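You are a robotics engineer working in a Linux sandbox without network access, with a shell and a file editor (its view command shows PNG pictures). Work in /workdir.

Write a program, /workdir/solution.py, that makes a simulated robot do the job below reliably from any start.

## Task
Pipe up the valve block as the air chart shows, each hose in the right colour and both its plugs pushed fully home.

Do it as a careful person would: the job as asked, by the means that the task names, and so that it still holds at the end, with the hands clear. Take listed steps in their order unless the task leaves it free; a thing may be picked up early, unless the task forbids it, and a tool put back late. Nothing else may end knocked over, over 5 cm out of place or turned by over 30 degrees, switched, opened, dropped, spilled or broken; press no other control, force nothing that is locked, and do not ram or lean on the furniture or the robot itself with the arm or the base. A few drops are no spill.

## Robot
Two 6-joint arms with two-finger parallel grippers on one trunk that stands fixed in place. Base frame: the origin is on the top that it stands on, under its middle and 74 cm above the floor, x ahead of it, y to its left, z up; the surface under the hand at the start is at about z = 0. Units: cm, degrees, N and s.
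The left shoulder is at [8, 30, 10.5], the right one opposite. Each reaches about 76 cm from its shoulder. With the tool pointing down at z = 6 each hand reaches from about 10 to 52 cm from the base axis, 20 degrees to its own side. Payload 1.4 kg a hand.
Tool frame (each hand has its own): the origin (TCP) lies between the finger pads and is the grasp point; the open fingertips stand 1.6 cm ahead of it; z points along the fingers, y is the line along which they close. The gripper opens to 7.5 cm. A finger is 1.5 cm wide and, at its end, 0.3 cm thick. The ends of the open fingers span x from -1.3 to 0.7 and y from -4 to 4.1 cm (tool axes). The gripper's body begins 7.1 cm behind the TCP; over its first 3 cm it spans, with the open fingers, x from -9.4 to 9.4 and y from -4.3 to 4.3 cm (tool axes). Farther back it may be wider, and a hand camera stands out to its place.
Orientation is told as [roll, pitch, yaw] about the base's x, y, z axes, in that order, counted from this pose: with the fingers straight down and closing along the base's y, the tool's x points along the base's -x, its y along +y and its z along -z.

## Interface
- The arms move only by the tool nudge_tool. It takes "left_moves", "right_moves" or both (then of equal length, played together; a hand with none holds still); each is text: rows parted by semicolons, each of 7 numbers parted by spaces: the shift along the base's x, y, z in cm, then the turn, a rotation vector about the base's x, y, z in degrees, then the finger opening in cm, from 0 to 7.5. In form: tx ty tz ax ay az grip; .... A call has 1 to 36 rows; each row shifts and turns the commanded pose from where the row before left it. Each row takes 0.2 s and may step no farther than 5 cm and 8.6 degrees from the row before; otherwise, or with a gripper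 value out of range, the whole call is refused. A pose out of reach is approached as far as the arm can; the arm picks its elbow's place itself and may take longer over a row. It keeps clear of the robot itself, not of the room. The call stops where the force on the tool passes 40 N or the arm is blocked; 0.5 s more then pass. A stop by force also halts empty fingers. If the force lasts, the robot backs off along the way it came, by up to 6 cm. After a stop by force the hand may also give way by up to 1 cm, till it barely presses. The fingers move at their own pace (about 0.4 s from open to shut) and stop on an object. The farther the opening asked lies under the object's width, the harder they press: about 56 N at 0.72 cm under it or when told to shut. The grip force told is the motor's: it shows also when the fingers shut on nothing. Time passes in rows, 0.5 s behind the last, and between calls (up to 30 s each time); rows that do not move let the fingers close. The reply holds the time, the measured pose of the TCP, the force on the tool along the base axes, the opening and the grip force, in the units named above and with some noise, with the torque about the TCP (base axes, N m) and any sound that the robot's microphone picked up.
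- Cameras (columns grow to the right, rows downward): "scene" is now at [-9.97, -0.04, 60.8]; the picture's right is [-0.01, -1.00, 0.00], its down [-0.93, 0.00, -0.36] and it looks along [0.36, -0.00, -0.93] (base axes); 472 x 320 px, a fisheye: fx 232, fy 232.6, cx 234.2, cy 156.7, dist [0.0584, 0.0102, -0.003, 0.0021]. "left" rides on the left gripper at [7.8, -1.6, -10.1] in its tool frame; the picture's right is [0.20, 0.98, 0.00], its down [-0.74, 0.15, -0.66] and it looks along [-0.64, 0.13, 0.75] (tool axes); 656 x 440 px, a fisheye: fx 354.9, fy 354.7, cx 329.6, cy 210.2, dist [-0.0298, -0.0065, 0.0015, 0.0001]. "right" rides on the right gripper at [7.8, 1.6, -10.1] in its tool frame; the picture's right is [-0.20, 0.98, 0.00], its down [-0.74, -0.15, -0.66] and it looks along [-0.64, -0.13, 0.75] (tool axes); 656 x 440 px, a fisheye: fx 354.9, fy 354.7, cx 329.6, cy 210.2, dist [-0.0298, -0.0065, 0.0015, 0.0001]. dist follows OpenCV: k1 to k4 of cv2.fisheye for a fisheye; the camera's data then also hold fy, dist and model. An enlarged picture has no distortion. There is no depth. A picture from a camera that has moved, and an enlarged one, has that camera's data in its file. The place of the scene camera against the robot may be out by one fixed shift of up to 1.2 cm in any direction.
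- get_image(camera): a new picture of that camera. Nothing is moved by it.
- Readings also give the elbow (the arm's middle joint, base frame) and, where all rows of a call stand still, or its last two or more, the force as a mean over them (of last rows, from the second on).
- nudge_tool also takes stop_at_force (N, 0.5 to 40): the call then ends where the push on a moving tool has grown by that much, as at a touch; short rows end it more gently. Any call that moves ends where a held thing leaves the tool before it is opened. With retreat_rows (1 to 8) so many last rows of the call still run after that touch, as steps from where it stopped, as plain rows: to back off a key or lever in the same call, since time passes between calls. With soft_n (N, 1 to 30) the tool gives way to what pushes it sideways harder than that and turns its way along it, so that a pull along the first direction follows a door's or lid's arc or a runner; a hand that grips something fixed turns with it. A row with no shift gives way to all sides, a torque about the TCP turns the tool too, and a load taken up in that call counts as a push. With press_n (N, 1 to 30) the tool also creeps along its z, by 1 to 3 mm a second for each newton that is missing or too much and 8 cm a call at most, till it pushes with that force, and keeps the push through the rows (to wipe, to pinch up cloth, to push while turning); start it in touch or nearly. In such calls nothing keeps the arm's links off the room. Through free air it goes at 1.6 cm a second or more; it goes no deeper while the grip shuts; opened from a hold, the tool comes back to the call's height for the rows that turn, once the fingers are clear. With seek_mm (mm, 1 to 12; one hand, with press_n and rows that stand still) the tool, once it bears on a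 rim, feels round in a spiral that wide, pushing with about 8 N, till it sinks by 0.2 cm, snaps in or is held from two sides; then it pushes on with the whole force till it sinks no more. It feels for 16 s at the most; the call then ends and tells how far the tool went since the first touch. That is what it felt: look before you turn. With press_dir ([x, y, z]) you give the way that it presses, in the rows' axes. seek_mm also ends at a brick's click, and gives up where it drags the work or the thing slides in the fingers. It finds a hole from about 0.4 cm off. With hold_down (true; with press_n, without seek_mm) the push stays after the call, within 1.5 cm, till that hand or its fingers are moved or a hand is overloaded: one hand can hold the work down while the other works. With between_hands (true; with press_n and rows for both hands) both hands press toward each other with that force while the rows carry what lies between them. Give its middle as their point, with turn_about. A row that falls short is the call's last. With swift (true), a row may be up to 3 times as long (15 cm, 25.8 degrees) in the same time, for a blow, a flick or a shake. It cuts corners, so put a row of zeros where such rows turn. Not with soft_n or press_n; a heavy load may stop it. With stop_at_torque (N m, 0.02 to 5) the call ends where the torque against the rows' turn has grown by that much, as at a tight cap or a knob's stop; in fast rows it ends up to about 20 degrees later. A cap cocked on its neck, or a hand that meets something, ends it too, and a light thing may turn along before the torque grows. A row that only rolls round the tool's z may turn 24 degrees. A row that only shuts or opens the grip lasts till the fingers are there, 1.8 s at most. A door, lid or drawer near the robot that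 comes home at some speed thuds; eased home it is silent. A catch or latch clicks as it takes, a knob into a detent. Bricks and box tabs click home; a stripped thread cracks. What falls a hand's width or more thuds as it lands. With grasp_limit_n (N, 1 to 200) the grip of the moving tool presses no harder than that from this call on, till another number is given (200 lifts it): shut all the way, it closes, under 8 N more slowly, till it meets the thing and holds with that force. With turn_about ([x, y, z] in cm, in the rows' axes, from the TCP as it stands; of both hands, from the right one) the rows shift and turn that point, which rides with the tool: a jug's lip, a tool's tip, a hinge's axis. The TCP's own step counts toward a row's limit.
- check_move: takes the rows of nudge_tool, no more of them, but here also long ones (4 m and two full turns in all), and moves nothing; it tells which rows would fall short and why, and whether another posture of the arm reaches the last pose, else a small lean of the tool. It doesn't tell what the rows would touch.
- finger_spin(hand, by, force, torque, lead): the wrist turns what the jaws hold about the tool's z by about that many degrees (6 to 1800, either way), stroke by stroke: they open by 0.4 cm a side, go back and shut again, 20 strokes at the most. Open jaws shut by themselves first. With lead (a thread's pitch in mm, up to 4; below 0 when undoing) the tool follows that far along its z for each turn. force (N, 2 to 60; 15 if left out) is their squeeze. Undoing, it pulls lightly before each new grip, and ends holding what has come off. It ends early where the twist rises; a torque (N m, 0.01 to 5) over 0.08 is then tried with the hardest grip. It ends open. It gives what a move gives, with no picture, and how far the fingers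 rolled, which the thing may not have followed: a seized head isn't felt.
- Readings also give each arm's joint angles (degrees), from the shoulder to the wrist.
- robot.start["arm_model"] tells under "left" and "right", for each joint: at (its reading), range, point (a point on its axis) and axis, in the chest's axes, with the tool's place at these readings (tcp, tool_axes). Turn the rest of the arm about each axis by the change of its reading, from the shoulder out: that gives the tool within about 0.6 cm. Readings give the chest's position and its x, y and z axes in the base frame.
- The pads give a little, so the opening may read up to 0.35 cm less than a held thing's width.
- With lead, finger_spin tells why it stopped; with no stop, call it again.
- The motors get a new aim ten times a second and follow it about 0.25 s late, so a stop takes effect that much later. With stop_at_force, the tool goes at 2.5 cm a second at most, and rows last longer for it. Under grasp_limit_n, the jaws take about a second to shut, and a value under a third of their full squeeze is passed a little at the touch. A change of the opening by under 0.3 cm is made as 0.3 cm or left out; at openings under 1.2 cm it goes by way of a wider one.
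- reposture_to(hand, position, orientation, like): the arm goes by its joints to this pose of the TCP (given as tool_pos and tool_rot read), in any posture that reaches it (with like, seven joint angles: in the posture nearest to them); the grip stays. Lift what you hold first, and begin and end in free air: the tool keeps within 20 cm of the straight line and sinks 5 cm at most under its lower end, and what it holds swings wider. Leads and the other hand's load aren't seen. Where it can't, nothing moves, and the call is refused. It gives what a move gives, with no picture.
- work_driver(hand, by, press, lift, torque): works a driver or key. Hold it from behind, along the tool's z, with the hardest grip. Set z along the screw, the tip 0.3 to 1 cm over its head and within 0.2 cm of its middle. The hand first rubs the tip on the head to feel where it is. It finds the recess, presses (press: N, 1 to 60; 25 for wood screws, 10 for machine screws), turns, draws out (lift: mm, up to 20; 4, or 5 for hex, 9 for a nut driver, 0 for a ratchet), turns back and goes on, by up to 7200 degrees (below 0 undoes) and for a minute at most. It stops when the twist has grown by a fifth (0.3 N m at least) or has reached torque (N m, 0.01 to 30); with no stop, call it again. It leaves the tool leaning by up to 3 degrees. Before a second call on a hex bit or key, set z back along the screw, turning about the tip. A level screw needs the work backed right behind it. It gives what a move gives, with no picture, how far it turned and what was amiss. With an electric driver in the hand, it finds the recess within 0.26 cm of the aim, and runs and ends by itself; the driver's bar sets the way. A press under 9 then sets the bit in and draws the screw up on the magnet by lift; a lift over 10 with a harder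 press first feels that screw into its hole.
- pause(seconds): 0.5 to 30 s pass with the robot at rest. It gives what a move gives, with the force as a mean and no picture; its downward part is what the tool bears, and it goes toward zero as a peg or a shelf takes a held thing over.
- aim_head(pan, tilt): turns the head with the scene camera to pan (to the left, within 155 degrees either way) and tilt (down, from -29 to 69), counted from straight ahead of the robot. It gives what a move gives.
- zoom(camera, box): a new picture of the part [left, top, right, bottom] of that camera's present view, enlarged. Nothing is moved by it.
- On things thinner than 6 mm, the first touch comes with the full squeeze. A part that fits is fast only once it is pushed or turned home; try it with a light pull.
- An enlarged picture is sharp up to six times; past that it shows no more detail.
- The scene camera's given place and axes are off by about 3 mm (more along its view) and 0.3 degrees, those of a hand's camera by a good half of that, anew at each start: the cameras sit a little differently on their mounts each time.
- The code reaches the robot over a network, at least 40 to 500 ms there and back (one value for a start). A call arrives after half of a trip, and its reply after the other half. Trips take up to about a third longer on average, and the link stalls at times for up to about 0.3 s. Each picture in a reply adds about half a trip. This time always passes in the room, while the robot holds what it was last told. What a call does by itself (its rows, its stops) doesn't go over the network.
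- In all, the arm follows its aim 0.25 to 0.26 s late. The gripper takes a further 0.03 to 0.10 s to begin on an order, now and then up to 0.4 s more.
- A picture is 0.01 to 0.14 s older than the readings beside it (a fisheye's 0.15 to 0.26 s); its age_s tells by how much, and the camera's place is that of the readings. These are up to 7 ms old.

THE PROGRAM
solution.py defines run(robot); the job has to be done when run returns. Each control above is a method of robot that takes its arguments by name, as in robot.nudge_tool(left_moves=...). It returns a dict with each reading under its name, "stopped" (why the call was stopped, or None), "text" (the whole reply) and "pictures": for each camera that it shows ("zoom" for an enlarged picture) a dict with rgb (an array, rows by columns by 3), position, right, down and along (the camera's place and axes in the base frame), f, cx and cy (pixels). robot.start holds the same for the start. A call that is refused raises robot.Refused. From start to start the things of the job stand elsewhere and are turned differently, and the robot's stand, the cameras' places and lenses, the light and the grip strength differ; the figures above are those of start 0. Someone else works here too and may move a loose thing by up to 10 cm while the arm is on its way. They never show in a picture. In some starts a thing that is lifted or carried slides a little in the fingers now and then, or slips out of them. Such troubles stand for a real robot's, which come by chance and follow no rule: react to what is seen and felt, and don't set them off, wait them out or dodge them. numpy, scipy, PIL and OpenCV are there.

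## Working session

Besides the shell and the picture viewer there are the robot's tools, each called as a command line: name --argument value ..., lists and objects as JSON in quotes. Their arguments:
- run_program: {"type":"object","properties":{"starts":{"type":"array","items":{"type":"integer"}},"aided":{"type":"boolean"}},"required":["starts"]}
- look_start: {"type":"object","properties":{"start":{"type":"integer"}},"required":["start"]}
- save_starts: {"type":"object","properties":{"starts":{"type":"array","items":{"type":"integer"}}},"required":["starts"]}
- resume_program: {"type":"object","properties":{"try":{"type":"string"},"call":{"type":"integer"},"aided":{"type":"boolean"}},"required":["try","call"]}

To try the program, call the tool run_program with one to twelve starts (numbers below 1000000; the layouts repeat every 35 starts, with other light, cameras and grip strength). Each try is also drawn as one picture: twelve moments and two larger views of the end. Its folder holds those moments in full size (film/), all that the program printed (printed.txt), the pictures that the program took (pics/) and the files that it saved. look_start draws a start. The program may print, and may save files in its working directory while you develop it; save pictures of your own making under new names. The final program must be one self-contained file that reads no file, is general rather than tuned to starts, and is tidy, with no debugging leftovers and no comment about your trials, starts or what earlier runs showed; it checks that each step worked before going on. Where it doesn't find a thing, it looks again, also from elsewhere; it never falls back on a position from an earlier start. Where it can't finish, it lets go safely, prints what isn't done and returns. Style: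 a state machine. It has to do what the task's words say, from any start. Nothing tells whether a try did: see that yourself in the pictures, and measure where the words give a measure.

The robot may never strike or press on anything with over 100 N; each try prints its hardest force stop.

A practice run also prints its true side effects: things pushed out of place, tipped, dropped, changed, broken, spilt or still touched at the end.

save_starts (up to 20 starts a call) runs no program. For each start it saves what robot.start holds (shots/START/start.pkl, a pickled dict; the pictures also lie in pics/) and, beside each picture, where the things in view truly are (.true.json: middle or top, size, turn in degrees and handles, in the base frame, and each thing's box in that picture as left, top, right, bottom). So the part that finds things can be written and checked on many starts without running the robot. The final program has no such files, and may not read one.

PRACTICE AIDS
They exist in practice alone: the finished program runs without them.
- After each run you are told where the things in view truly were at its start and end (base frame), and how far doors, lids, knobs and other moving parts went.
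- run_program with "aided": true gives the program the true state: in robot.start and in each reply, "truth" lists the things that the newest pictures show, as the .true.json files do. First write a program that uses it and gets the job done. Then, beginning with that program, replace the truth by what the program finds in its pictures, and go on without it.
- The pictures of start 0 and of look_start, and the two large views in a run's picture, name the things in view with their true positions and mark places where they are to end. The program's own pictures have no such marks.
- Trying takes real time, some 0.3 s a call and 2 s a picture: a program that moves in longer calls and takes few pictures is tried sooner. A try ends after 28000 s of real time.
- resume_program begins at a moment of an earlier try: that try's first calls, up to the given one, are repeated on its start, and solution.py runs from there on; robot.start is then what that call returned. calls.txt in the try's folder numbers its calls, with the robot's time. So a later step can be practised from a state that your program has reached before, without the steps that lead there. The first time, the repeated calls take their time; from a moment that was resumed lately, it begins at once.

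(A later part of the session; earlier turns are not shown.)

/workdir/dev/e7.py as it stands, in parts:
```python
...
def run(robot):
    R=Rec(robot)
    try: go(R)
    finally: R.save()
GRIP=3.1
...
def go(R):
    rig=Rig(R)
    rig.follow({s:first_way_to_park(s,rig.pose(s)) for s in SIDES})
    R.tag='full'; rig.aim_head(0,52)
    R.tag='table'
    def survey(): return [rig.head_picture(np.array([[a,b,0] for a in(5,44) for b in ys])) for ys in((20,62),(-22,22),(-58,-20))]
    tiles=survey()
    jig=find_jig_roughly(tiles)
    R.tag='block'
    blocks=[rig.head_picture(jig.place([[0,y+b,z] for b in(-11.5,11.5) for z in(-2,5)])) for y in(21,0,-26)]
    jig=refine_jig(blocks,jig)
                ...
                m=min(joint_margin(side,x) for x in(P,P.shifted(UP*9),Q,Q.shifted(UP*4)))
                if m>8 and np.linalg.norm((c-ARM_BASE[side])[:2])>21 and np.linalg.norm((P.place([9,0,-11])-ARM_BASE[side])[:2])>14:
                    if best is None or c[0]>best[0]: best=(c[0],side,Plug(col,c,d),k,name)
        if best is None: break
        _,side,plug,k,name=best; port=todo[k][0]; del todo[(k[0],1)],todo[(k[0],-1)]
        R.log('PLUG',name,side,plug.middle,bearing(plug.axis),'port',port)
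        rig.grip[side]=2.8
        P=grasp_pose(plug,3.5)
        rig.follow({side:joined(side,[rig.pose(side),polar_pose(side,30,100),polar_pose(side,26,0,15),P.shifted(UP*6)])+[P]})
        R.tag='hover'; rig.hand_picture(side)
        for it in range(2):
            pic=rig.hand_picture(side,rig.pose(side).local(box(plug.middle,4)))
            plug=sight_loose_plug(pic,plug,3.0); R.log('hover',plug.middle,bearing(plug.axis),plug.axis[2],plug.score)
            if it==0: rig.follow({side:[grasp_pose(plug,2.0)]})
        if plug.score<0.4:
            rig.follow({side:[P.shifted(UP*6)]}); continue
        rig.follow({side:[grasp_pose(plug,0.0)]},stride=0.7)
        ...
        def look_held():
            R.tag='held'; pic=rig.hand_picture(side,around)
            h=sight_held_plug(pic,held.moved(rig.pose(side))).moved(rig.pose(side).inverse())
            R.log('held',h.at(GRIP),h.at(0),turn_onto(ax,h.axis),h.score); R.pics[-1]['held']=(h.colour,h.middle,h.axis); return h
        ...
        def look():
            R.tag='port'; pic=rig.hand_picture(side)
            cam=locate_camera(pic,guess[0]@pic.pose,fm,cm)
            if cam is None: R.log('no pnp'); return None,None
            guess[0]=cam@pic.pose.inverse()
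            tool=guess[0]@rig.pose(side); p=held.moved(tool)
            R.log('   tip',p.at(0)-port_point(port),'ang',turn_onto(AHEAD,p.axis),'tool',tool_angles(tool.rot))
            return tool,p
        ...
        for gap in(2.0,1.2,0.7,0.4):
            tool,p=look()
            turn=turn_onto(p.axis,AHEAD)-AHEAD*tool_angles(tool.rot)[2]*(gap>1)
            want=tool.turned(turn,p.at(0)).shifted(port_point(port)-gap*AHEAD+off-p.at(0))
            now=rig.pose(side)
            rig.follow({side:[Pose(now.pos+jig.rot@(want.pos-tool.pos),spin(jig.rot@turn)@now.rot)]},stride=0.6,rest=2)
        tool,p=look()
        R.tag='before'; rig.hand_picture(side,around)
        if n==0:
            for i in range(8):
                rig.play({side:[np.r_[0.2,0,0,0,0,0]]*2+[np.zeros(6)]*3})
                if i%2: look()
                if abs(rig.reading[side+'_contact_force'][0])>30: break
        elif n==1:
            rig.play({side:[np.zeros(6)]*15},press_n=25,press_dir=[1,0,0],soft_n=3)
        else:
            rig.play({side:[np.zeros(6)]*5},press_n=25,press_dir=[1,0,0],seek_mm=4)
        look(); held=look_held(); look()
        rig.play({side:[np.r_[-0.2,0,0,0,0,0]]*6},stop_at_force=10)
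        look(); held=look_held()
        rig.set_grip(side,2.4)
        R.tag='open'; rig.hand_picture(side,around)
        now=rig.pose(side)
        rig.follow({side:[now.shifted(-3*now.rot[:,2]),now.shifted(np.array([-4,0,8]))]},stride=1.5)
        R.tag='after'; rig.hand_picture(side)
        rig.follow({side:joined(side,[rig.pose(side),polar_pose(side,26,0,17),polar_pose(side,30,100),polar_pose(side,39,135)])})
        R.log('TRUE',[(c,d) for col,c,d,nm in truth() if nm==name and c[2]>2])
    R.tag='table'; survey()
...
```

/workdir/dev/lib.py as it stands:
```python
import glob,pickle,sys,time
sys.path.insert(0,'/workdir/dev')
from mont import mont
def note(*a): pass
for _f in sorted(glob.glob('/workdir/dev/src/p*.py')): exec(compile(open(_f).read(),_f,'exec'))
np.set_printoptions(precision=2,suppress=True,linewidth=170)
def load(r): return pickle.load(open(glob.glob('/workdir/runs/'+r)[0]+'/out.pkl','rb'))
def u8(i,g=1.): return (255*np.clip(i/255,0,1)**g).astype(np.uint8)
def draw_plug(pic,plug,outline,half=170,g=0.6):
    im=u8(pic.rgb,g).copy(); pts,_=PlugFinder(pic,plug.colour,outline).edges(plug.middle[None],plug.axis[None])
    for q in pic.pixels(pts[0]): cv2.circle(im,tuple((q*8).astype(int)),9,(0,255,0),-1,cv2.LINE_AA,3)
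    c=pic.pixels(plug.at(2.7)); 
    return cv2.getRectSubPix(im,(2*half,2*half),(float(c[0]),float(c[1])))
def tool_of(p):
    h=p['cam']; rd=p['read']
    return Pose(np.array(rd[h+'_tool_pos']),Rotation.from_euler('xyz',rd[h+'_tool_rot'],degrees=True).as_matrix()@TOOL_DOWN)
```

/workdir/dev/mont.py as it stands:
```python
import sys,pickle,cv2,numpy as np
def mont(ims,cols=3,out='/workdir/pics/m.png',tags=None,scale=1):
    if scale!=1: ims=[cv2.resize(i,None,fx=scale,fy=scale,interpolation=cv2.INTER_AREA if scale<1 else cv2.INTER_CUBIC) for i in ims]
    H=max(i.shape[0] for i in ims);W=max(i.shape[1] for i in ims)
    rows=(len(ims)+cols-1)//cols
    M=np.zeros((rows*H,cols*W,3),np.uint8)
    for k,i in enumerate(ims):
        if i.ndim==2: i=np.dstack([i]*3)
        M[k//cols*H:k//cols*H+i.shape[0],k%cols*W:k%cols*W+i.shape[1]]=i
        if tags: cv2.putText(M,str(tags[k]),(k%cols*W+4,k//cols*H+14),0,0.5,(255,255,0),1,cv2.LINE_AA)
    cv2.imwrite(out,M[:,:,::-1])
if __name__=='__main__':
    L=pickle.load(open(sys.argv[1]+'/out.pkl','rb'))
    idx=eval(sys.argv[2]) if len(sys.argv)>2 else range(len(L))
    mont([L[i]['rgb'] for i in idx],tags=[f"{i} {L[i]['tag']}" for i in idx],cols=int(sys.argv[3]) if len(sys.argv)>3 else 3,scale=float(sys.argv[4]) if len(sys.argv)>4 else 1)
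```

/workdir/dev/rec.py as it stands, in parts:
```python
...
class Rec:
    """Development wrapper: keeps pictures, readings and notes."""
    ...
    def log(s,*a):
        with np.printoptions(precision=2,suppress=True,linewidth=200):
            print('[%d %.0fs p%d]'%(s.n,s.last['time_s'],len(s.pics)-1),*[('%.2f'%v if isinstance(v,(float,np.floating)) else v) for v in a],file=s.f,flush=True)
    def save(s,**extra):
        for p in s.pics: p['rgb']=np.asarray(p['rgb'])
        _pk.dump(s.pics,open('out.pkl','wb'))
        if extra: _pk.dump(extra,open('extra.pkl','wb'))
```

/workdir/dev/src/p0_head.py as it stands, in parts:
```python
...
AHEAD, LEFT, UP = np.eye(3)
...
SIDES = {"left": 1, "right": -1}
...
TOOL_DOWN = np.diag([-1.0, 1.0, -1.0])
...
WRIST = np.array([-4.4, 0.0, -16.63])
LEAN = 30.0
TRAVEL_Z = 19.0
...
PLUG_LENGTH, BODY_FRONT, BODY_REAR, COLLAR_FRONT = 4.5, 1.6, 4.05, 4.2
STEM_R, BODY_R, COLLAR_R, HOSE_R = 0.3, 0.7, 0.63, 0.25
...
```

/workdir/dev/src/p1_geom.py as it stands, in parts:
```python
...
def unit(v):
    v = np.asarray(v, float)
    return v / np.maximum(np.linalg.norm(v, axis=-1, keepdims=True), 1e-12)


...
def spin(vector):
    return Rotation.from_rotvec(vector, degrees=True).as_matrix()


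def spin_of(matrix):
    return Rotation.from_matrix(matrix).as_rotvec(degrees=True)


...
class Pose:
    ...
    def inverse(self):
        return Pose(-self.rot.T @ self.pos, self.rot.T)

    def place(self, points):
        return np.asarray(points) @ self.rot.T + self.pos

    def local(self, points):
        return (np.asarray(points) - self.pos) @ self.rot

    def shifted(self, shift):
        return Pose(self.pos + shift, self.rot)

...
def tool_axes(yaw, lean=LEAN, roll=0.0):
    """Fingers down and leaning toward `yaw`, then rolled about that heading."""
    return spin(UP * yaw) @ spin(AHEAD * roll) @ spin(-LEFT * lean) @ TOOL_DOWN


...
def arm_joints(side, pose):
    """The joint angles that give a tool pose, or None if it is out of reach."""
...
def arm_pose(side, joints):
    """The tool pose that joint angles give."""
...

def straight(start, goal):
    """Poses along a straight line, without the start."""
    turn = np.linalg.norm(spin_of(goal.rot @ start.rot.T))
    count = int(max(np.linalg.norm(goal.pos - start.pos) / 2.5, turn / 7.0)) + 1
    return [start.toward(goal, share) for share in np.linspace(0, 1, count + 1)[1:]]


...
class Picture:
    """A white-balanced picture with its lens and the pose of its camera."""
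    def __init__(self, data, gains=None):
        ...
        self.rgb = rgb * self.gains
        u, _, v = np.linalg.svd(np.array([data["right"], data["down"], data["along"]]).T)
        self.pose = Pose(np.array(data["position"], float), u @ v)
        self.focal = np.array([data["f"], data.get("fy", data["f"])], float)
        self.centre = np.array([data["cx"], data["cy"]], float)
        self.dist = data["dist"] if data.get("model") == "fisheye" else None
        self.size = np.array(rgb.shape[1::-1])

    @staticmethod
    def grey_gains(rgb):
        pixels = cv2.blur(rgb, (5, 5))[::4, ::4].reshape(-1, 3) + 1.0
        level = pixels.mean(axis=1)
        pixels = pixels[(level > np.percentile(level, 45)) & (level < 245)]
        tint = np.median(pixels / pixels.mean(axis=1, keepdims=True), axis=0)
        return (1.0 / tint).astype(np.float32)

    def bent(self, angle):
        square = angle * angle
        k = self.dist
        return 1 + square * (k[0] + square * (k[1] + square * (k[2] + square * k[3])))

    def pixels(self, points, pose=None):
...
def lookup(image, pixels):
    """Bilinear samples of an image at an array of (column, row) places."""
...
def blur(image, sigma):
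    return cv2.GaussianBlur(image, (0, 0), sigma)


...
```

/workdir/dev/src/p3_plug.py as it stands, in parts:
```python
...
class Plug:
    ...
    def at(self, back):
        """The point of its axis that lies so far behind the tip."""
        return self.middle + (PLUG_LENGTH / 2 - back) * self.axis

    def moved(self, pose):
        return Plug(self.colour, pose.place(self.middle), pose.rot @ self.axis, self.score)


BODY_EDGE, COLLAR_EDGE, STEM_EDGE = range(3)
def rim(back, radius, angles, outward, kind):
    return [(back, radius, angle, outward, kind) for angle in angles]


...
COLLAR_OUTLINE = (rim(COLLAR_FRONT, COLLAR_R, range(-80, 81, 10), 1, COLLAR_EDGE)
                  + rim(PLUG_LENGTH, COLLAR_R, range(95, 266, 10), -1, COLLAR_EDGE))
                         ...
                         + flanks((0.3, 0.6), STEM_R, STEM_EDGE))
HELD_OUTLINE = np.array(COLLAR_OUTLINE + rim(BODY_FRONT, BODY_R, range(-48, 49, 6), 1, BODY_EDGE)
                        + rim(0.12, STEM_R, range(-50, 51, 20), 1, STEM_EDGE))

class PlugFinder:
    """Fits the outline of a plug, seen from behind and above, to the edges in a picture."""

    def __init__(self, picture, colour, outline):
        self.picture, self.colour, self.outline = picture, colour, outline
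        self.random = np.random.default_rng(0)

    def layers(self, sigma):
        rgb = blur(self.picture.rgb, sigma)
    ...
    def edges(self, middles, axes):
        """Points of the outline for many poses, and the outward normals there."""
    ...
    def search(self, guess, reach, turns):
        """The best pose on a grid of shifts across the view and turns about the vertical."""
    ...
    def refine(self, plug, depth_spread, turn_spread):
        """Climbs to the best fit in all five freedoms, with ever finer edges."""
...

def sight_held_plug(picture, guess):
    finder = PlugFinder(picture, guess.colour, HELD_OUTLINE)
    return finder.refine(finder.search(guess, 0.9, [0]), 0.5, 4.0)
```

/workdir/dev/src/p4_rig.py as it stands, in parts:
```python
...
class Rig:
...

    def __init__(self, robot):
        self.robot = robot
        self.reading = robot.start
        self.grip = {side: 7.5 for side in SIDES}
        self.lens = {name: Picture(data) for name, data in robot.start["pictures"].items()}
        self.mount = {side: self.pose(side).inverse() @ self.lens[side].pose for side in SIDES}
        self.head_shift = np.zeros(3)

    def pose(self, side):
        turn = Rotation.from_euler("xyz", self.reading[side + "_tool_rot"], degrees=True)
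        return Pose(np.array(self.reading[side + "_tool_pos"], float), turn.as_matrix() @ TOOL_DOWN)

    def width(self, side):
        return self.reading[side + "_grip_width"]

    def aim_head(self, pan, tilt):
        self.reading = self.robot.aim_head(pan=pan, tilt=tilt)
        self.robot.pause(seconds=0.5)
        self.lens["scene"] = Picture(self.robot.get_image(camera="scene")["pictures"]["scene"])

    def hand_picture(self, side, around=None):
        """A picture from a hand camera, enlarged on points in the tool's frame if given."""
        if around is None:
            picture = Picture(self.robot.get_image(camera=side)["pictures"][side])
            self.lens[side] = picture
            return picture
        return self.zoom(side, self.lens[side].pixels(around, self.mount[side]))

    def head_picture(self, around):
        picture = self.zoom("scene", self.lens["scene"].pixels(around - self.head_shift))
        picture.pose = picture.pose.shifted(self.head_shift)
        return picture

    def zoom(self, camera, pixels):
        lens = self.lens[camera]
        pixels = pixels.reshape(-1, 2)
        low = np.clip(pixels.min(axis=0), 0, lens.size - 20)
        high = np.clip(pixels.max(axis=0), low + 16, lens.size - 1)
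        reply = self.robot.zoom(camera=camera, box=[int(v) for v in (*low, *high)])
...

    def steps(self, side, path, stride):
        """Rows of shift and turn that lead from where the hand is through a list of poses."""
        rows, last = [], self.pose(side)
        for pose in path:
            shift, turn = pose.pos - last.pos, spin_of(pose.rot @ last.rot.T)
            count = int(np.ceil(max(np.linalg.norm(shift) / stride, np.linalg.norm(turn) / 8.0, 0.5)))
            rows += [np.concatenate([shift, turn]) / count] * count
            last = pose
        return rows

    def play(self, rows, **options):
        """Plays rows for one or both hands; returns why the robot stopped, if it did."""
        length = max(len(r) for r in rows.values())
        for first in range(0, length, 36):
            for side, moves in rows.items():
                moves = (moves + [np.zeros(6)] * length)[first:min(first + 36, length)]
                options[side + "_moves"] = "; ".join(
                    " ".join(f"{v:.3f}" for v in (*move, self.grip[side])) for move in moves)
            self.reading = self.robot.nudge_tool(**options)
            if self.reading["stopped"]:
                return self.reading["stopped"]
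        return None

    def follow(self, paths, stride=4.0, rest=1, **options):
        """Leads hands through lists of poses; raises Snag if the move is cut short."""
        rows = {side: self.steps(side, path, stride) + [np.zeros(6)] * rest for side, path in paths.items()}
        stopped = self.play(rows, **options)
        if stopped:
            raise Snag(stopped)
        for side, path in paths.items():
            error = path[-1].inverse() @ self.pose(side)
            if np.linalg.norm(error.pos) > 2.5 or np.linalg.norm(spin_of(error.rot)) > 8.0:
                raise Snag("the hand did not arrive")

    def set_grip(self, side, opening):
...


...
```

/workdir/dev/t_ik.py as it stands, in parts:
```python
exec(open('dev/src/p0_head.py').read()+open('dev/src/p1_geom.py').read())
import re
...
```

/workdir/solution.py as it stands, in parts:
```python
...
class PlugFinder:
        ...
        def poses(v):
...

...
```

```bash
cd /workdir/dev; python3 - <<'E'
s=open('src/p3_plug.py').read()
a=s.index('HELD_OUTLINE'); b=s.index('class PlugFinder')
s=s[:a]+'''NOSE_OUTLINE = np.array(rim(BODY_FRONT, BODY_R, range(-33, 34, 3), 1, BODY_EDGE)
                        + rim(0.12, STEM_R, range(-40, 41, 8), 1, STEM_EDGE))


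'''+s[b:]
a=s.index('def sight_held_plug')
s=s[:a]+'''def sight_held_plug(picture, guess, hinge, spread):
    """The jaws leave a plug free to slide and to pitch about `hinge`: its collar shows where it
    is, and the edges of its nose how it is pitched."""
    collar = PlugFinder(picture, guess.colour, np.array(COLLAR_OUTLINE))
    plug = collar.refine(collar.search(guess, 1.1, [0]), 0.5, 0.0)
    pitches = np.arange(-16.0, 16.01, 0.1)
    level = unit(guess.axis - (guess.axis @ hinge) * hinge)
    axes = spin(pitches[:, None] * hinge) @ level
    pivot = (COLLAR_FRONT + PLUG_LENGTH) / 2
    middles = plug.at(pivot) + (pivot - PLUG_LENGTH / 2) * axes
    points, _ = PlugFinder(picture, guess.colour, NOSE_OUTLINE).edges(middles, axes)
    strip = np.log(lookup(blur(picture.rgb, 1.0), picture.pixels(points)) + 15)
    slope = np.gradient(ndimage.gaussian_filter(strip, (1.5, 0.8, 0)), axis=0)
    edge = np.linalg.norm(slope - ndimage.median_filter(slope, (25, 1, 1)), axis=-1)
    evidence = (edge / (edge + 0.02)).mean(axis=1)
    best = np.argmax(evidence - 0.02 * (pitches / spread) ** 2)
    sight_held_plug.debug = (pitches, evidence, best)  # DEV
    plug = collar.refine(Plug(guess.colour, middles[best], axes[best]), 0.15, 0.0)
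    return Plug(guess.colour, plug.middle, axes[best], plug.score)
'''
open('src/p3_plug.py','w').write(s)
E
cat > t10.py <<'E'
from lib import *
ims=[];tags=[]
ax=tool_axes(0).T@AHEAD
OUT=np.vstack([COLLAR_OUTLINE,NOSE_OUTLINE[::2]])
for s in (0,1,2,6):
    L=load(f'010_start{s}')
    for i in (13,14,26,38,39,47):
        p=L[i]; pic=Picture(p,Picture(L[9]).gains); T=tool_of(p); t=time.time()
        h=sight_held_plug(pic,Plug(p['held'][0],np.array([0,0,1.1])+.85*ax,ax).moved(T),T.rot[:,1],5.0)
        pi,ev,b=sight_held_plug.debug; l=h.moved(T.inverse())
        print(s,i,l.at(3.1),l.at(0),'%.1f ev %.2f second %.2f score %.2f %.2fs'%(pi[b],ev[b],ev[abs(pi-pi[b])>1].max(),h.score,time.time()-t))
        im=draw_plug(pic,h,OUT,220,0.55); cv2.polylines(im,[np.c_[np.arange(len(ev)),439-ev*120].astype(np.int32)],False,(255,255,0))
        ims.append(im); tags.append(f'{s} {i}')
mont(ims,6,tags=tags,scale=.72)
E
python3 t10.py
```

```text
0 13 [ 0.13 -0.02  0.93] [-2.57 -0.02  2.45] -0.7 ev 0.76 second 0.35 score 0.53 0.43s
0 14 [ 0.02 -0.07  0.97] [-2.69 -0.07  2.48] -0.8 ev 0.74 second 0.42 score 0.61 0.45s
0 26 [ 0.09 -0.07  0.84] [-2.81 -0.07  1.93] -9.4 ev 0.64 second 0.42 score 0.65 0.44s
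0 38 [-0.08 -0.15  1.05] [-2.71 -0.15  2.68] 1.8 ev 0.57 second 0.47 score 0.43 0.44s
0 39 [-0.08 -0.13  1.03] [-2.71 -0.13  2.66] 1.7 ev 0.57 second 0.36 score 0.56 0.47s
0 47 [-0.08 -0.06  0.97] [-2.89 -0.06  2.29] -4.9 ev 0.51 second 0.48 score 0.62 0.47s
1 13 [-0.01  0.14  1.23] [-2.65  0.14  2.85] 1.6 ev 0.71 second 0.32 score 0.62 0.40s
1 14 [-0.21  0.28  1.34] [-2.85  0.28  2.97] 1.6 ev 0.61 second 0.33 score 0.68 0.42s
1 26 [-0.04  0.24  1.08] [-3.02  0.24  1.93] -14.1 ev 0.56 second 0.27 score 0.69 0.43s
1 38 [-0.02 -0.09  1.09] [-2.66 -0.09  2.72] 1.6 ev 0.58 second 0.32 score 0.47 0.47s
1 39 [0.04 0.09 0.97] [-2.61  0.09  2.59] 1.4 ev 0.59 second 0.40 score 0.62 0.45s
1 47 [-0.07  0.16  1.2 ] [-2.95  0.16  2.33] -8.5 ev 0.29 second 0.28 score 0.66 0.43s
2 13 [0.27 0.22 0.95] [-2.46  0.22  2.41] -1.9 ev 0.61 second 0.32 score 0.52 0.44s
2 14 [0.15 0.09 0.98] [-2.59  0.09  2.43] -2.0 ev 0.54 second 0.34 score 0.64 0.45s
2 26 [0.2  0.11 0.9 ] [-2.64  0.11  2.15] -6.3 ev 0.53 second 0.45 score 0.65 0.46s
2 38 [ 0.72 -0.1   0.78] [-1.97 -0.1   2.31] -0.3 ev 0.65 second 0.25 score 0.67 0.45s
2 39 [ 0.67 -0.04  0.8 ] [-2.03 -0.04  2.32] -0.6 ev 0.56 second 0.27 score 0.68 0.42s
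2 47 [ 0.77 -0.06  0.61] [-2.2  -0.06  1.5 ] -13.3 ev 0.62 second 0.34 score 0.69 0.43s
6 13 [ 0.54 -0.07  0.67] [-2.18 -0.07  2.15] -1.4 ev 0.69 second 0.36 score 0.57 0.42s
6 14 [ 0.35 -0.26  0.81] [-2.37 -0.26  2.3 ] -1.3 ev 0.56 second 0.31 score 0.58 0.45s
6 26 [ 0.4  -0.18  0.75] [-2.44 -0.18  2.  ] -6.3 ev 0.65 second 0.42 score 0.66 0.43s
6 38 [0.32 0.08 0.91] [-2.33  0.08  2.52] 1.2 ev 0.43 second 0.26 score 0.67 0.44s
6 39 [0.35 0.14 1.  ] [-2.31  0.14  2.61] 1.2 ev 0.52 second 0.28 score 0.67 0.44s
6 47 [0.43 0.15 1.  ] [-2.23  0.15  2.59] 0.9 ev 0.68 second 0.33 score 0.71 0.39s
```

View /workdir/pics/m.png

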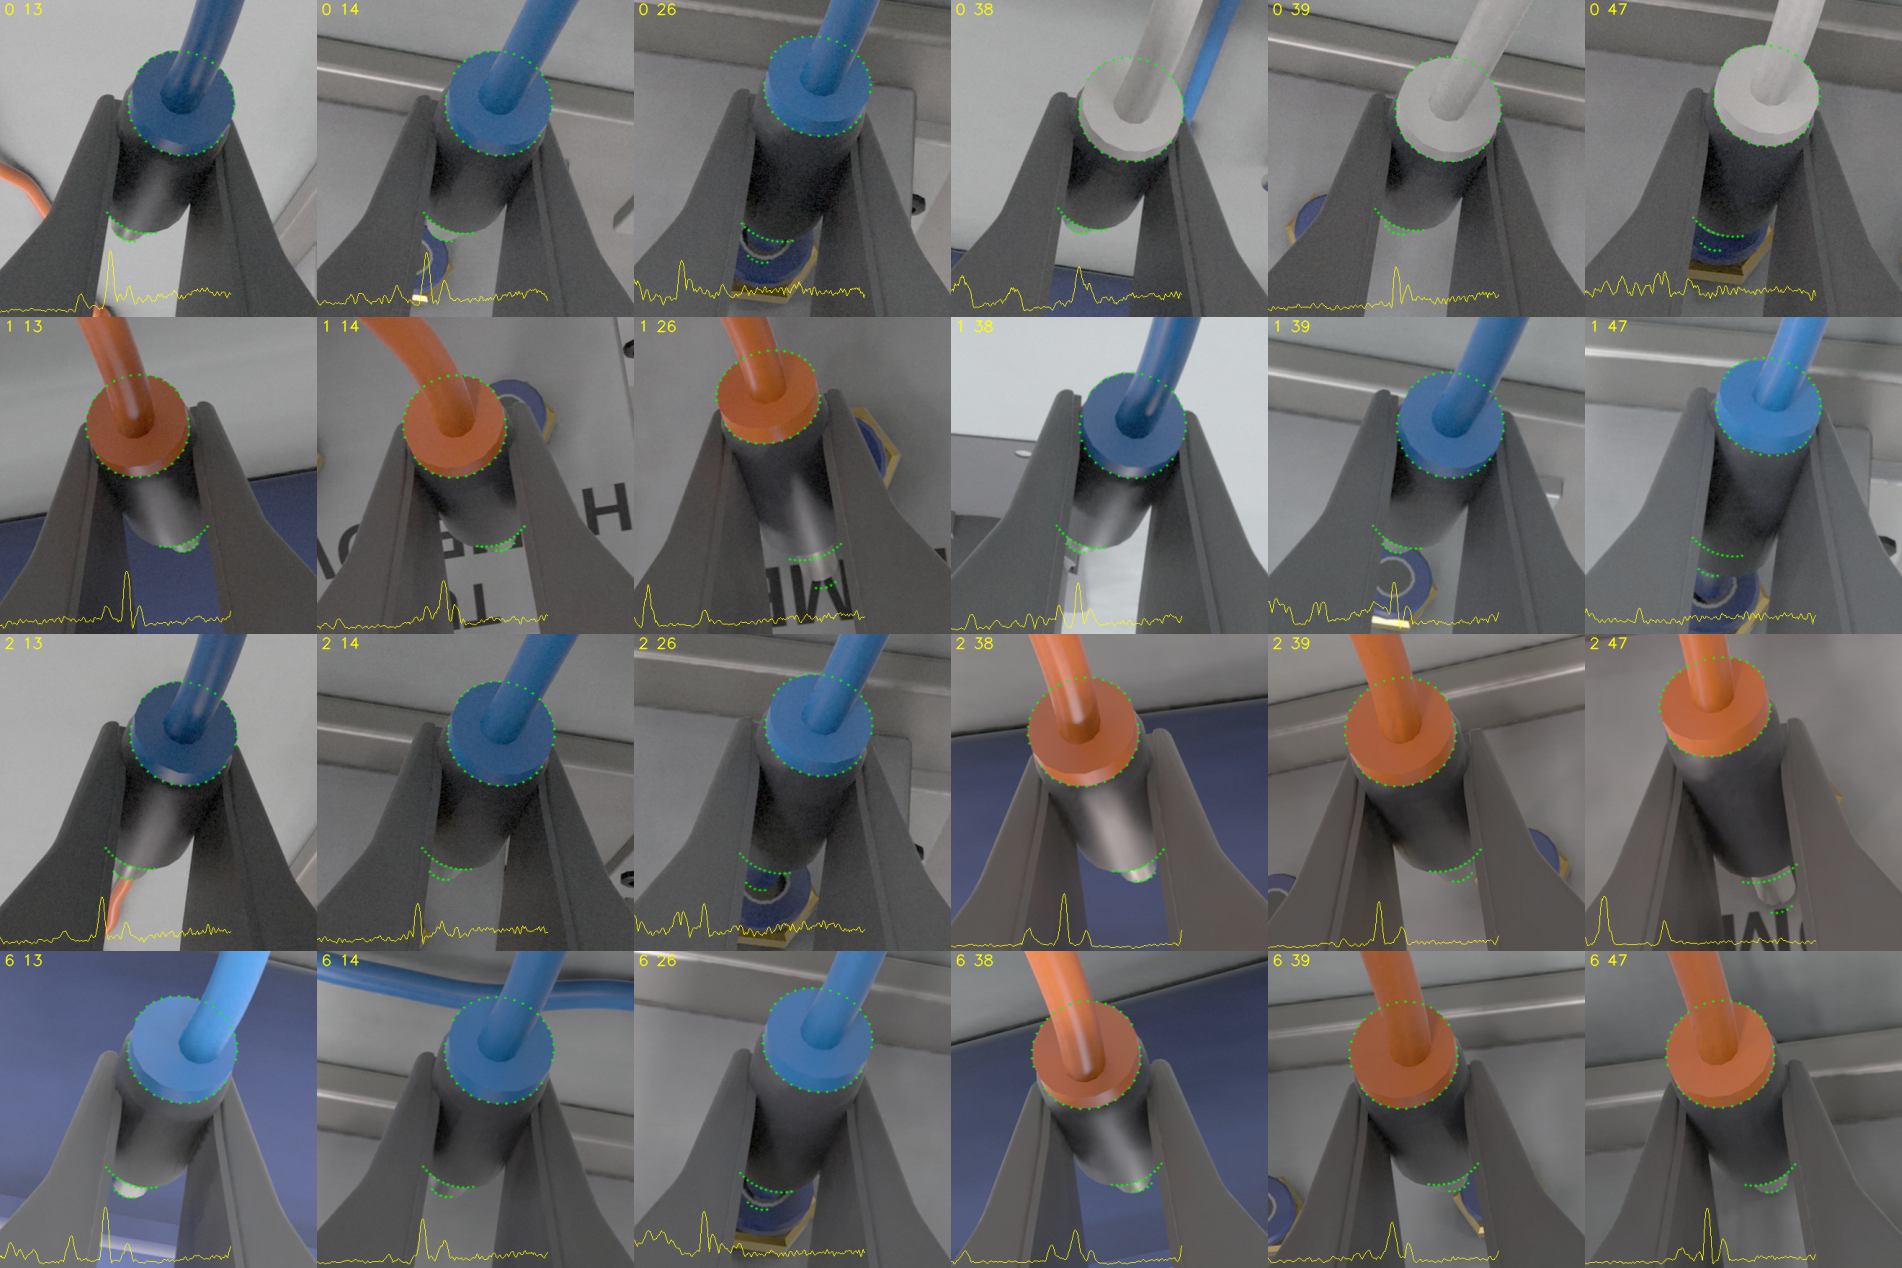

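```bash
cd /workdir/dev; cat > t12.py <<'E'
from lib import *
for s in (1,6):
    L=load(f'010_start{s}')
    for i in list(range(9,21))+[37,38,39,40]:
        p=L[i]; pic=Picture(p); m=tool_of(p).inverse()@pic.pose
        print(s,i,p['tag'],p['cam'],p['rgb'].shape[0],m.pos,np.round(spin_of(m.rot),2),p.get('age_s'),p['f'],p['cx'],p['cy'])
print(p.keys())
E
python3 t12.py; sed -n 20,30p ../runs/010_start1/calls.txt
```

```text
1 9 hover right 440 [  7.79   1.72 -10.13] [-29.54 -36.18  97.01] 0.214 354.9 329.6 210.2
1 10 hover right 656 [  7.79   1.72 -10.13] [-29.55 -36.19  97.01] 0.2 852.2 301.7 617.0
1 11 hover right 656 [  7.82   1.71 -10.15] [-29.47 -36.15  96.97] 0.199 805.9 331.1 544.8
1 12 down right 656 [  7.78   1.63 -10.12] [-29.4  -36.23  96.83] 0.197 1403.8 363.0 512.5
1 13 held right 656 [  7.83   1.6  -10.16] [-29.37 -36.22  96.7 ] 0.189 1403.8 363.0 512.5
1 14 held right 656 [  7.67   1.69 -10.05] [-29.75 -36.18  96.96] 0.216 1403.8 363.0 512.5
1 15 port right 440 [  7.68   1.69 -10.04] [-29.75 -36.18  96.96] 0.219 354.9 329.6 210.2
1 16 port right 440 [  7.78   1.63 -10.08] [-29.53 -36.25  96.86] 0.201 354.9 329.6 210.2
1 17 port right 440 [  7.75   1.67 -10.12] [-29.44 -36.21  96.93] 0.218 354.9 329.6 210.2
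1 18 port right 440 [  7.74   1.67 -10.09] [-29.4  -36.19  96.9 ] 0.199 354.9 329.6 210.2
1 19 port right 440 [  7.75   1.69 -10.08] [-29.44 -36.17  96.86] 0.195 354.9 329.6 210.2
1 20 before right 656 [  7.76   1.7  -10.08] [-29.44 -36.17  96.87] 0.192 1403.8 363.0 512.5
1 37 down left 656 [  7.76  -1.74 -10.12] [-34.31 -27.91  74.67] 0.198 1426.9 302.0 506.3
1 38 held left 656 [  7.77  -1.76 -10.15] [-34.13 -27.94  74.69] 0.199 1426.9 302.0 506.3
1 39 held left 656 [  7.81  -1.62 -10.18] [-34.41 -27.92  74.65] 0.218 1426.9 302.0 506.3
1 40 port left 440 [  7.81  -1.62 -10.18] [-34.41 -27.92  74.65] 0.212 354.9 329.6 210.2
6 9 hover left 440 [  7.82  -1.69 -10.2 ] [-34.3  -28.    74.59] 0.216 354.9 329.6 210.2
6 10 hover left 656 [  7.81  -1.71 -10.2 ] [-34.28 -28.05  74.52] 0.242 853.1 276.9 655.3
6 11 hover left 656 [  7.83  -1.62 -10.18] [-34.3  -28.01  74.75] 0.237 824.9 256.7 574.7
6 12 down left 656 [  7.83  -1.65 -10.15] [-34.38 -27.84  74.79] 0.238 1405.1 289.2 513.0
6 13 held left 656 [  7.85  -1.57 -10.21] [-34.33 -27.89  74.88] 0.215 1405.1 289.2 513.0
6 14 held left 656 [  7.71  -1.75 -10.12] [-34.29 -27.98  74.63] 0.227 1405.1 289.2 513.0
6 15 port left 440 [  7.72  -1.76 -10.11] [-34.29 -28.    74.64] 0.233 354.9 329.6 210.2
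6 16 port left 440 [  7.74  -1.73 -10.12] [-34.29 -27.97  74.62] 0.211 354.9 329.6 210.2
6 17 port left 440 [  7.71  -1.7  -10.12] [-34.22 -27.97  74.65] 0.222 354.9 329.6 210.2
6 18 port left 440 [  7.71  -1.72 -10.14] [-34.25 -27.95  74.7 ] 0.237 354.9 329.6 210.2
6 19 port left 440 [  7.72  -1.67 -10.13] [-34.27 -27.92  74.67] 0.216 354.9 329.6 210.2
6 20 before left 656 [  7.72  -1.67 -10.13] [-34.27 -27.92  74.68] 0.225 1405.1 289.2 513.0
6 37 down right 656 [  7.76   1.62 -10.02] [-29.54 -36.4   96.8 ] 0.238 1415.9 356.6 507.1
6 38 held right 656 [  7.71   1.54 -10.15] [-29.58 -36.29  96.92] 0.247 1415.9 356.6 507.1
6 39 held right 656 [  7.77   1.62 -10.12] [-29.47 -36.28  96.78] 0.219 1415.9 356.6 507.1
6 40 port right 440 [  7.77   1.63 -10.11] [-29.53 -36.29  96.79] 0.229 354.9 329.6 210.2
dict_keys(['position', 'right', 'down', 'along', 'f', 'cx', 'cy', 'fy', 'dist', 'model', 'age_s', 'rgb', 'tag', 'cam', 'truth', 'call', 'read'])
20 31.4 s zoom
21 33.3 s nudge_tool
22 35.1 s nudge_tool
23 35.4 s zoom
24 39.4 s nudge_tool
25 39.7 s zoom
26 40.4 s get_image
27 43.2 s nudge_tool
28 43.5 s get_image
29 45.5 s nudge_tool
30 45.9 s get_image
```

```bash
cd /workdir/dev; python3 - <<'E'
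s=open('src/p4_rig.py').read()
a=s.index('    def __init__(self, robot):'); b=s.index('    def head_picture')
s=s[:a]+'''    def __init__(self, robot):
        self.robot = robot
        self.take(robot.start)
        self.grip = {side: 7.5 for side in SIDES}
        self.lens = {name: Picture(data) for name, data in robot.start["pictures"].items()}
        self.mount = {side: self.pose[side].inverse() @ self.lens[side].pose for side in SIDES}
        self.head_shift = np.zeros(3)

    def take(self, reading):
        self.reading = reading
        self.pose = {side: Pose(np.array(reading[side + "_tool_pos"], float), Rotation.from_euler(
            "xyz", reading[side + "_tool_rot"], degrees=True).as_matrix() @ TOOL_DOWN) for side in SIDES}

    def width(self, side):
        return self.reading[side + "_grip_width"]

    def aim_head(self, pan, tilt):
        self.robot.aim_head(pan=pan, tilt=tilt)
        self.take(self.robot.pause(seconds=0.5))
        self.lens["scene"] = Picture(self.robot.get_image(camera="scene")["pictures"]["scene"])

    def hand_picture(self, side, around=None):
        """A picture from a hand camera, enlarged on points in the tool's frame if given."""
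        if around is None:
            picture = self.lens[side] = Picture(self.robot.get_image(camera=side)["pictures"][side])
        else:
            picture = self.zoom(side, self.lens[side].pixels(around, self.mount[side]))
        self.pose[side] = picture.pose @ self.mount[side].inverse()
        return picture

'''+s[b:]
s=s.replace('self.pose(side)','self.pose[side]').replace('self.reading = self.robot.nudge_tool(**options)','self.take(self.robot.nudge_tool(**options))')
s=s.replace('''    def steps(self, side, path, stride):
        """Rows of shift and turn that lead from where the hand is through a list of poses."""
        rows, last = [], self.pose[side]
''','''    @staticmethod
    def steps(last, path, stride):
        """Rows of shift and turn that lead from a pose through a list of others."""
        rows = []
''').replace('self.steps(side, path, stride)','self.steps(self.pose[side], path, stride)')
open('src/p4_rig.py','w').write(s)
s=open('src/p1_geom.py').read()
s=s.replace('def straight(','''def strained(side, pose, point, force):
    """The pose to ask for so that the soft joints hold `pose` while `point` pushes with `force`."""
    joints, carried = arm_joints(side, pose), pose.local(point)
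    levers = np.array([arm_pose(side, joints + step).place(carried) - point for step in np.eye(6) * 0.01])
    torques = levers @ force / 100.0 / np.radians(0.01)
    return arm_pose(side, joints + np.degrees(torques / JOINT_STIFFNESS))


def straight(''')
open('src/p1_geom.py','w').write(s)
s=open('src/p0_head.py').read()
s=s.replace('LEAN = 30.0','JOINT_STIFFNESS = np.array([400.0, 400.0, 400.0, 13.0, 13.0, 13.0])\nLEAN = 30.0')
open('src/p0_head.py','w').write(s)

s=open('e7.py').read()
s=s.replace('rig.pose(side)','rig.pose[side]').replace('rig.pose(s)','rig.pose[s]')
s=s.replace("sight_held_plug(pic,held.moved(rig.pose[side]))","sight_held_plug(pic,held.moved(rig.pose[side]),rig.pose[side].rot[:,1],5.0)")
a=s.index("        if n==0:\n"); b=s.index("        rig.set_grip(side,2.4)")
s=s[:a]+'''        if n<2:
            P0=rig.pose[side]; aim=P0; tip0=held.moved(P0).at(0); d0=p.at(0)[0]
            def go_to(depth,F,rest=2):
                nonlocal aim
                D=P0.shifted(AHEAD*depth); new=strained(side,D,tip0+AHEAD*depth,AHEAD*F)
                st=rig.play({side:rig.steps(aim,[new],0.6)+[np.zeros(6)]*rest}); aim=new
                M=rig.pose[side]; e=held.moved(M).at(0)-tip0
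                R.log('  push',depth+d0,F,'tip',e+AHEAD*d0,'rot',spin_of(M.rot@P0.rot.T),'dq',arm_joints(side,new)-arm_joints(side,M),'M',rig.reading[side+'_moment'],st)
                R.steps.append((side,new.pos,new.rot,dict((k,v) for k,v in rig.reading.items() if k!='pictures')))
                return e[0],st
            d,st=go_to(0.25-d0,0)
            for F in (3,6,9,12,15,18,21,24,27,30):
                d,st=go_to(d+0.1,F)
                if F in(12,21,30): look()
                if st: break
            if not st:
                look(); go_to(d,0,3)
                look(); held=look_held(); look()
                go_to(d,-8); look(); go_to(d,0,3)
        else:
            rig.play({side:[np.zeros(6)]*5},press_n=25,press_dir=[1,0,0],seek_mm=4)
            look(); held=look_held(); look()
            rig.play({side:[np.r_[-0.2,0,0,0,0,0]]*6},stop_at_force=10)
'''+s[b:]
s=s.replace("R=Rec(robot)\n","R=Rec(robot); R.steps=[]\n").replace("R.save()","R.save(steps=R.steps)")
s=s.replace("        rig.follow({side:[now.shifted(-3*now.rot[:,2]),now.shifted(np.array([-4,0,8]))]},stride=1.5)","        rig.play({side:rig.steps(now,[now.shifted(-3*now.rot[:,2]),now.shifted(np.array([-4,0,8]))],1.5)})")
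open('e8.py','w').write(s)
E
cat src/p*.py rec.py e8.py > ../solution.py
```

```text
(no output)
```

run_program --starts '[0,2,6]' --aided true

```text
start 0: the program ran to its end; ended at 206 s after 134 calls; force stops 1, the hardest at 41 N; side effects: none; picture: runs/011_start0/film.png
truly, at the start (base frame, cm): blue air hose middle [31.1, 28.4, 0.3]; blue hose plug middle [31.7, 47.4, 0.7], turned 177.0 degrees; blue hose plug middle [30.4, 9.3, 0.7], turned -2.0 degrees; blue air hose middle [17.5, 23.7, 0.3]; blue hose plug middle [23.6, 41.8, 0.7], turned 160.0 degrees; blue hose plug middle [11.3, 5.7, 0.7], turned -18.0 degrees; orange air hose middle [27.7, -7.7, 0.4]; orange hose plug middle [24.5, 11.0, 1.1], turned -179.0 degrees; orange hose plug middle [32.1, -26.3, 0.6], turned 13.0 degrees; orange air hose middle [19.4, -8.3, 0.4]; orange hose plug middle [15.9, 10.4, 0.6], turned -173.0 degrees; orange hose plug middle [24.5, -26.7, 0.6], turned 15.0 degrees; white air hose middle [23.0, 4.7, 0.5]; white hose plug middle [27.7, 28.8, 0.7], turned 169.0 degrees; white hose plug middle [15.2, -18.3, 0.7], turned -61.0 degrees; blue stock tote middle [32.0, -55.0, 3.8], turned -90.0 degrees
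truly, at the end (base frame, cm): blue air hose middle [23.0, 9.5, 1.7]; blue hose plug middle [17.4, 21.0, 0.7], turned -10.0 degrees; blue hose plug middle [36.3, 12.9, 4.5], turned 101.0 degrees; blue air hose middle [17.3, 23.8, 0.3]; blue hose plug middle [23.6, 41.8, 0.7], turned 159.0 degrees; blue hose plug middle [11.3, 5.7, 0.7], turned 160.0 degrees; orange air hose middle [26.2, -13.9, 1.5]; orange hose plug middle [35.9, -3.1, 4.5], turned 29.0 degrees; orange hose plug middle [30.7, -30.1, 0.6], turned -144.0 degrees; orange air hose middle [18.3, -8.5, 0.4]; orange hose plug middle [15.1, 10.1, 0.6], turned 1.0 degrees; orange hose plug middle [24.0, -26.7, 0.6], turned -161.0 degrees; white air hose middle [20.2, -5.5, 1.2]; white hose plug middle [36.8, 5.0, 4.5], turned 87.0 degrees; white hose plug middle [15.4, -27.6, 0.7], turned -178.0 degrees

start 2: the program ran to its end; ended at 140 s after 98 calls; force stops 1, the hardest at 40 N; side effects: none; picture: runs/011_start2/film.png
truly, at the start (base frame, cm): blue air hose middle [31.1, 22.2, 0.3]; blue hose plug middle [31.9, 41.2, 0.7], turned 176.0 degrees; blue hose plug middle [30.3, 3.1, 0.7], turned -2.0 degrees; blue air hose middle [26.0, 26.5, 0.3]; blue hose plug middle [28.1, 45.5, 0.7], turned 172.0 degrees; blue hose plug middle [24.0, 7.6, 0.7], turned -6.0 degrees; orange air hose middle [31.7, -26.8, 0.3]; orange hose plug middle [31.7, -7.7, 0.7], turned 179.0 degrees; orange hose plug middle [31.8, -45.8, 0.7], turned 1.0 degrees; orange air hose middle [21.2, -24.3, 0.3]; orange hose plug middle [18.4, -5.5, 0.7], turned -173.0 degrees; orange hose plug middle [24.0, -43.2, 0.7], turned 9.0 degrees; white air hose middle [16.6, 6.5, 0.3]; white hose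 plug middle [14.7, 31.0, 0.7], turned 5.0 degrees; white hose plug middle [18.6, -18.0, 0.7], turned 5.0 degrees; blue stock tote middle [32.0, 60.0, 3.8], turned -90.0 degrees
truly, at the end (base frame, cm): blue air hose middle [27.1, 19.9, 1.9]; blue hose plug middle [29.6, 37.5, 0.6], turned -26.0 degrees; blue hose plug middle [36.5, 8.0, 4.5], turned -87.0 degrees; blue air hose middle [26.0, 26.5, 0.3]; blue hose plug middle [28.1, 45.5, 0.7], turned 155.0 degrees; blue hose plug middle [24.0, 7.6, 0.7], turned -3.0 degrees; orange air hose middle [31.7, -26.8, 0.3]; orange hose plug middle [31.7, -7.7, 0.7], turned 179.0 degrees; orange hose plug middle [31.8, -45.8, 0.7], turned 1.0 degrees; orange air hose middle [21.9, -8.9, 0.5]; orange hose plug middle [18.1, 8.2, 0.7], turned -24.0 degrees; orange hose plug middle [35.5, -19.7, 1.0], turned -128.0 degrees; white air hose middle [16.5, 6.5, 0.3]; white hose plug middle [14.7, 31.0, 0.7], turned 5.0 degrees; white hose plug middle [18.6, -18.0, 0.7], turned -174.0 degrees

start 6: the program ran to its end; ended at 197 s after 143 calls; force stops 1, the hardest at 46 N; side effects: none; picture: runs/011_start6/film.png
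truly, at the start (base frame, cm): blue air hose middle [33.0, 21.5, 0.3]; blue hose plug middle [34.3, 40.5, 0.7], turned 1.0 degrees; blue hose plug middle [31.2, 2.6, 0.7], turned 156.0 degrees; blue air hose middle [31.4, 28.5, 0.6]; blue hose plug middle [28.7, 47.4, 0.6], turned -175.0 degrees; blue hose plug middle [35.7, 10.0, 0.7], turned 10.0 degrees; orange air hose middle [21.7, -11.9, 0.3]; orange hose plug middle [22.0, 7.1, 0.7], turned 178.0 degrees; orange hose plug middle [21.4, -30.9, 0.7], turned 0.0 degrees; orange air hose middle [30.1, -24.9, 0.3]; orange hose plug middle [32.7, -6.0, 0.7], turned 171.0 degrees; orange hose plug middle [27.7, -43.8, 0.7], turned -7.0 degrees; white air hose middle [18.1, -6.2, 0.3]; white hose plug middle [19.7, 18.2, 0.7], turned -3.0 degrees; white hose plug middle [16.7, -30.8, 0.7], turned -3.0 degrees; blue stock tote middle [32.0, 60.0, 3.8], turned -90.0 degrees
truly, at the end (base frame, cm): blue air hose middle [32.6, 21.2, 0.4]; blue hose plug middle [33.9, 40.2, 0.6], turned -3.0 degrees; blue hose plug middle [30.0, 2.3, 0.6], turned 171.0 degrees; blue air hose middle [26.4, 12.6, 1.8]; blue hose plug middle [36.8, 18.0, 4.5], turned 90.0 degrees; blue hose plug middle [34.9, 2.7, 0.8], turned -61.0 degrees; orange air hose middle [21.7, -11.9, 0.3]; orange hose plug middle [22.0, 7.2, 0.7], turned 178.0 degrees; orange hose plug middle [21.4, -31.0, 0.7], turned 0.0 degrees; orange air hose middle [26.2, -9.8, 1.8]; orange hose plug middle [34.3, 0.9, 0.7], turned -76.0 degrees; orange hose plug middle [36.7, -18.0, 4.5], turned -94.0 degrees; white air hose middle [20.0, -13.8, 1.2]; white hose plug middle [17.0, -36.2, 0.7], turned -165.0 degrees
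```

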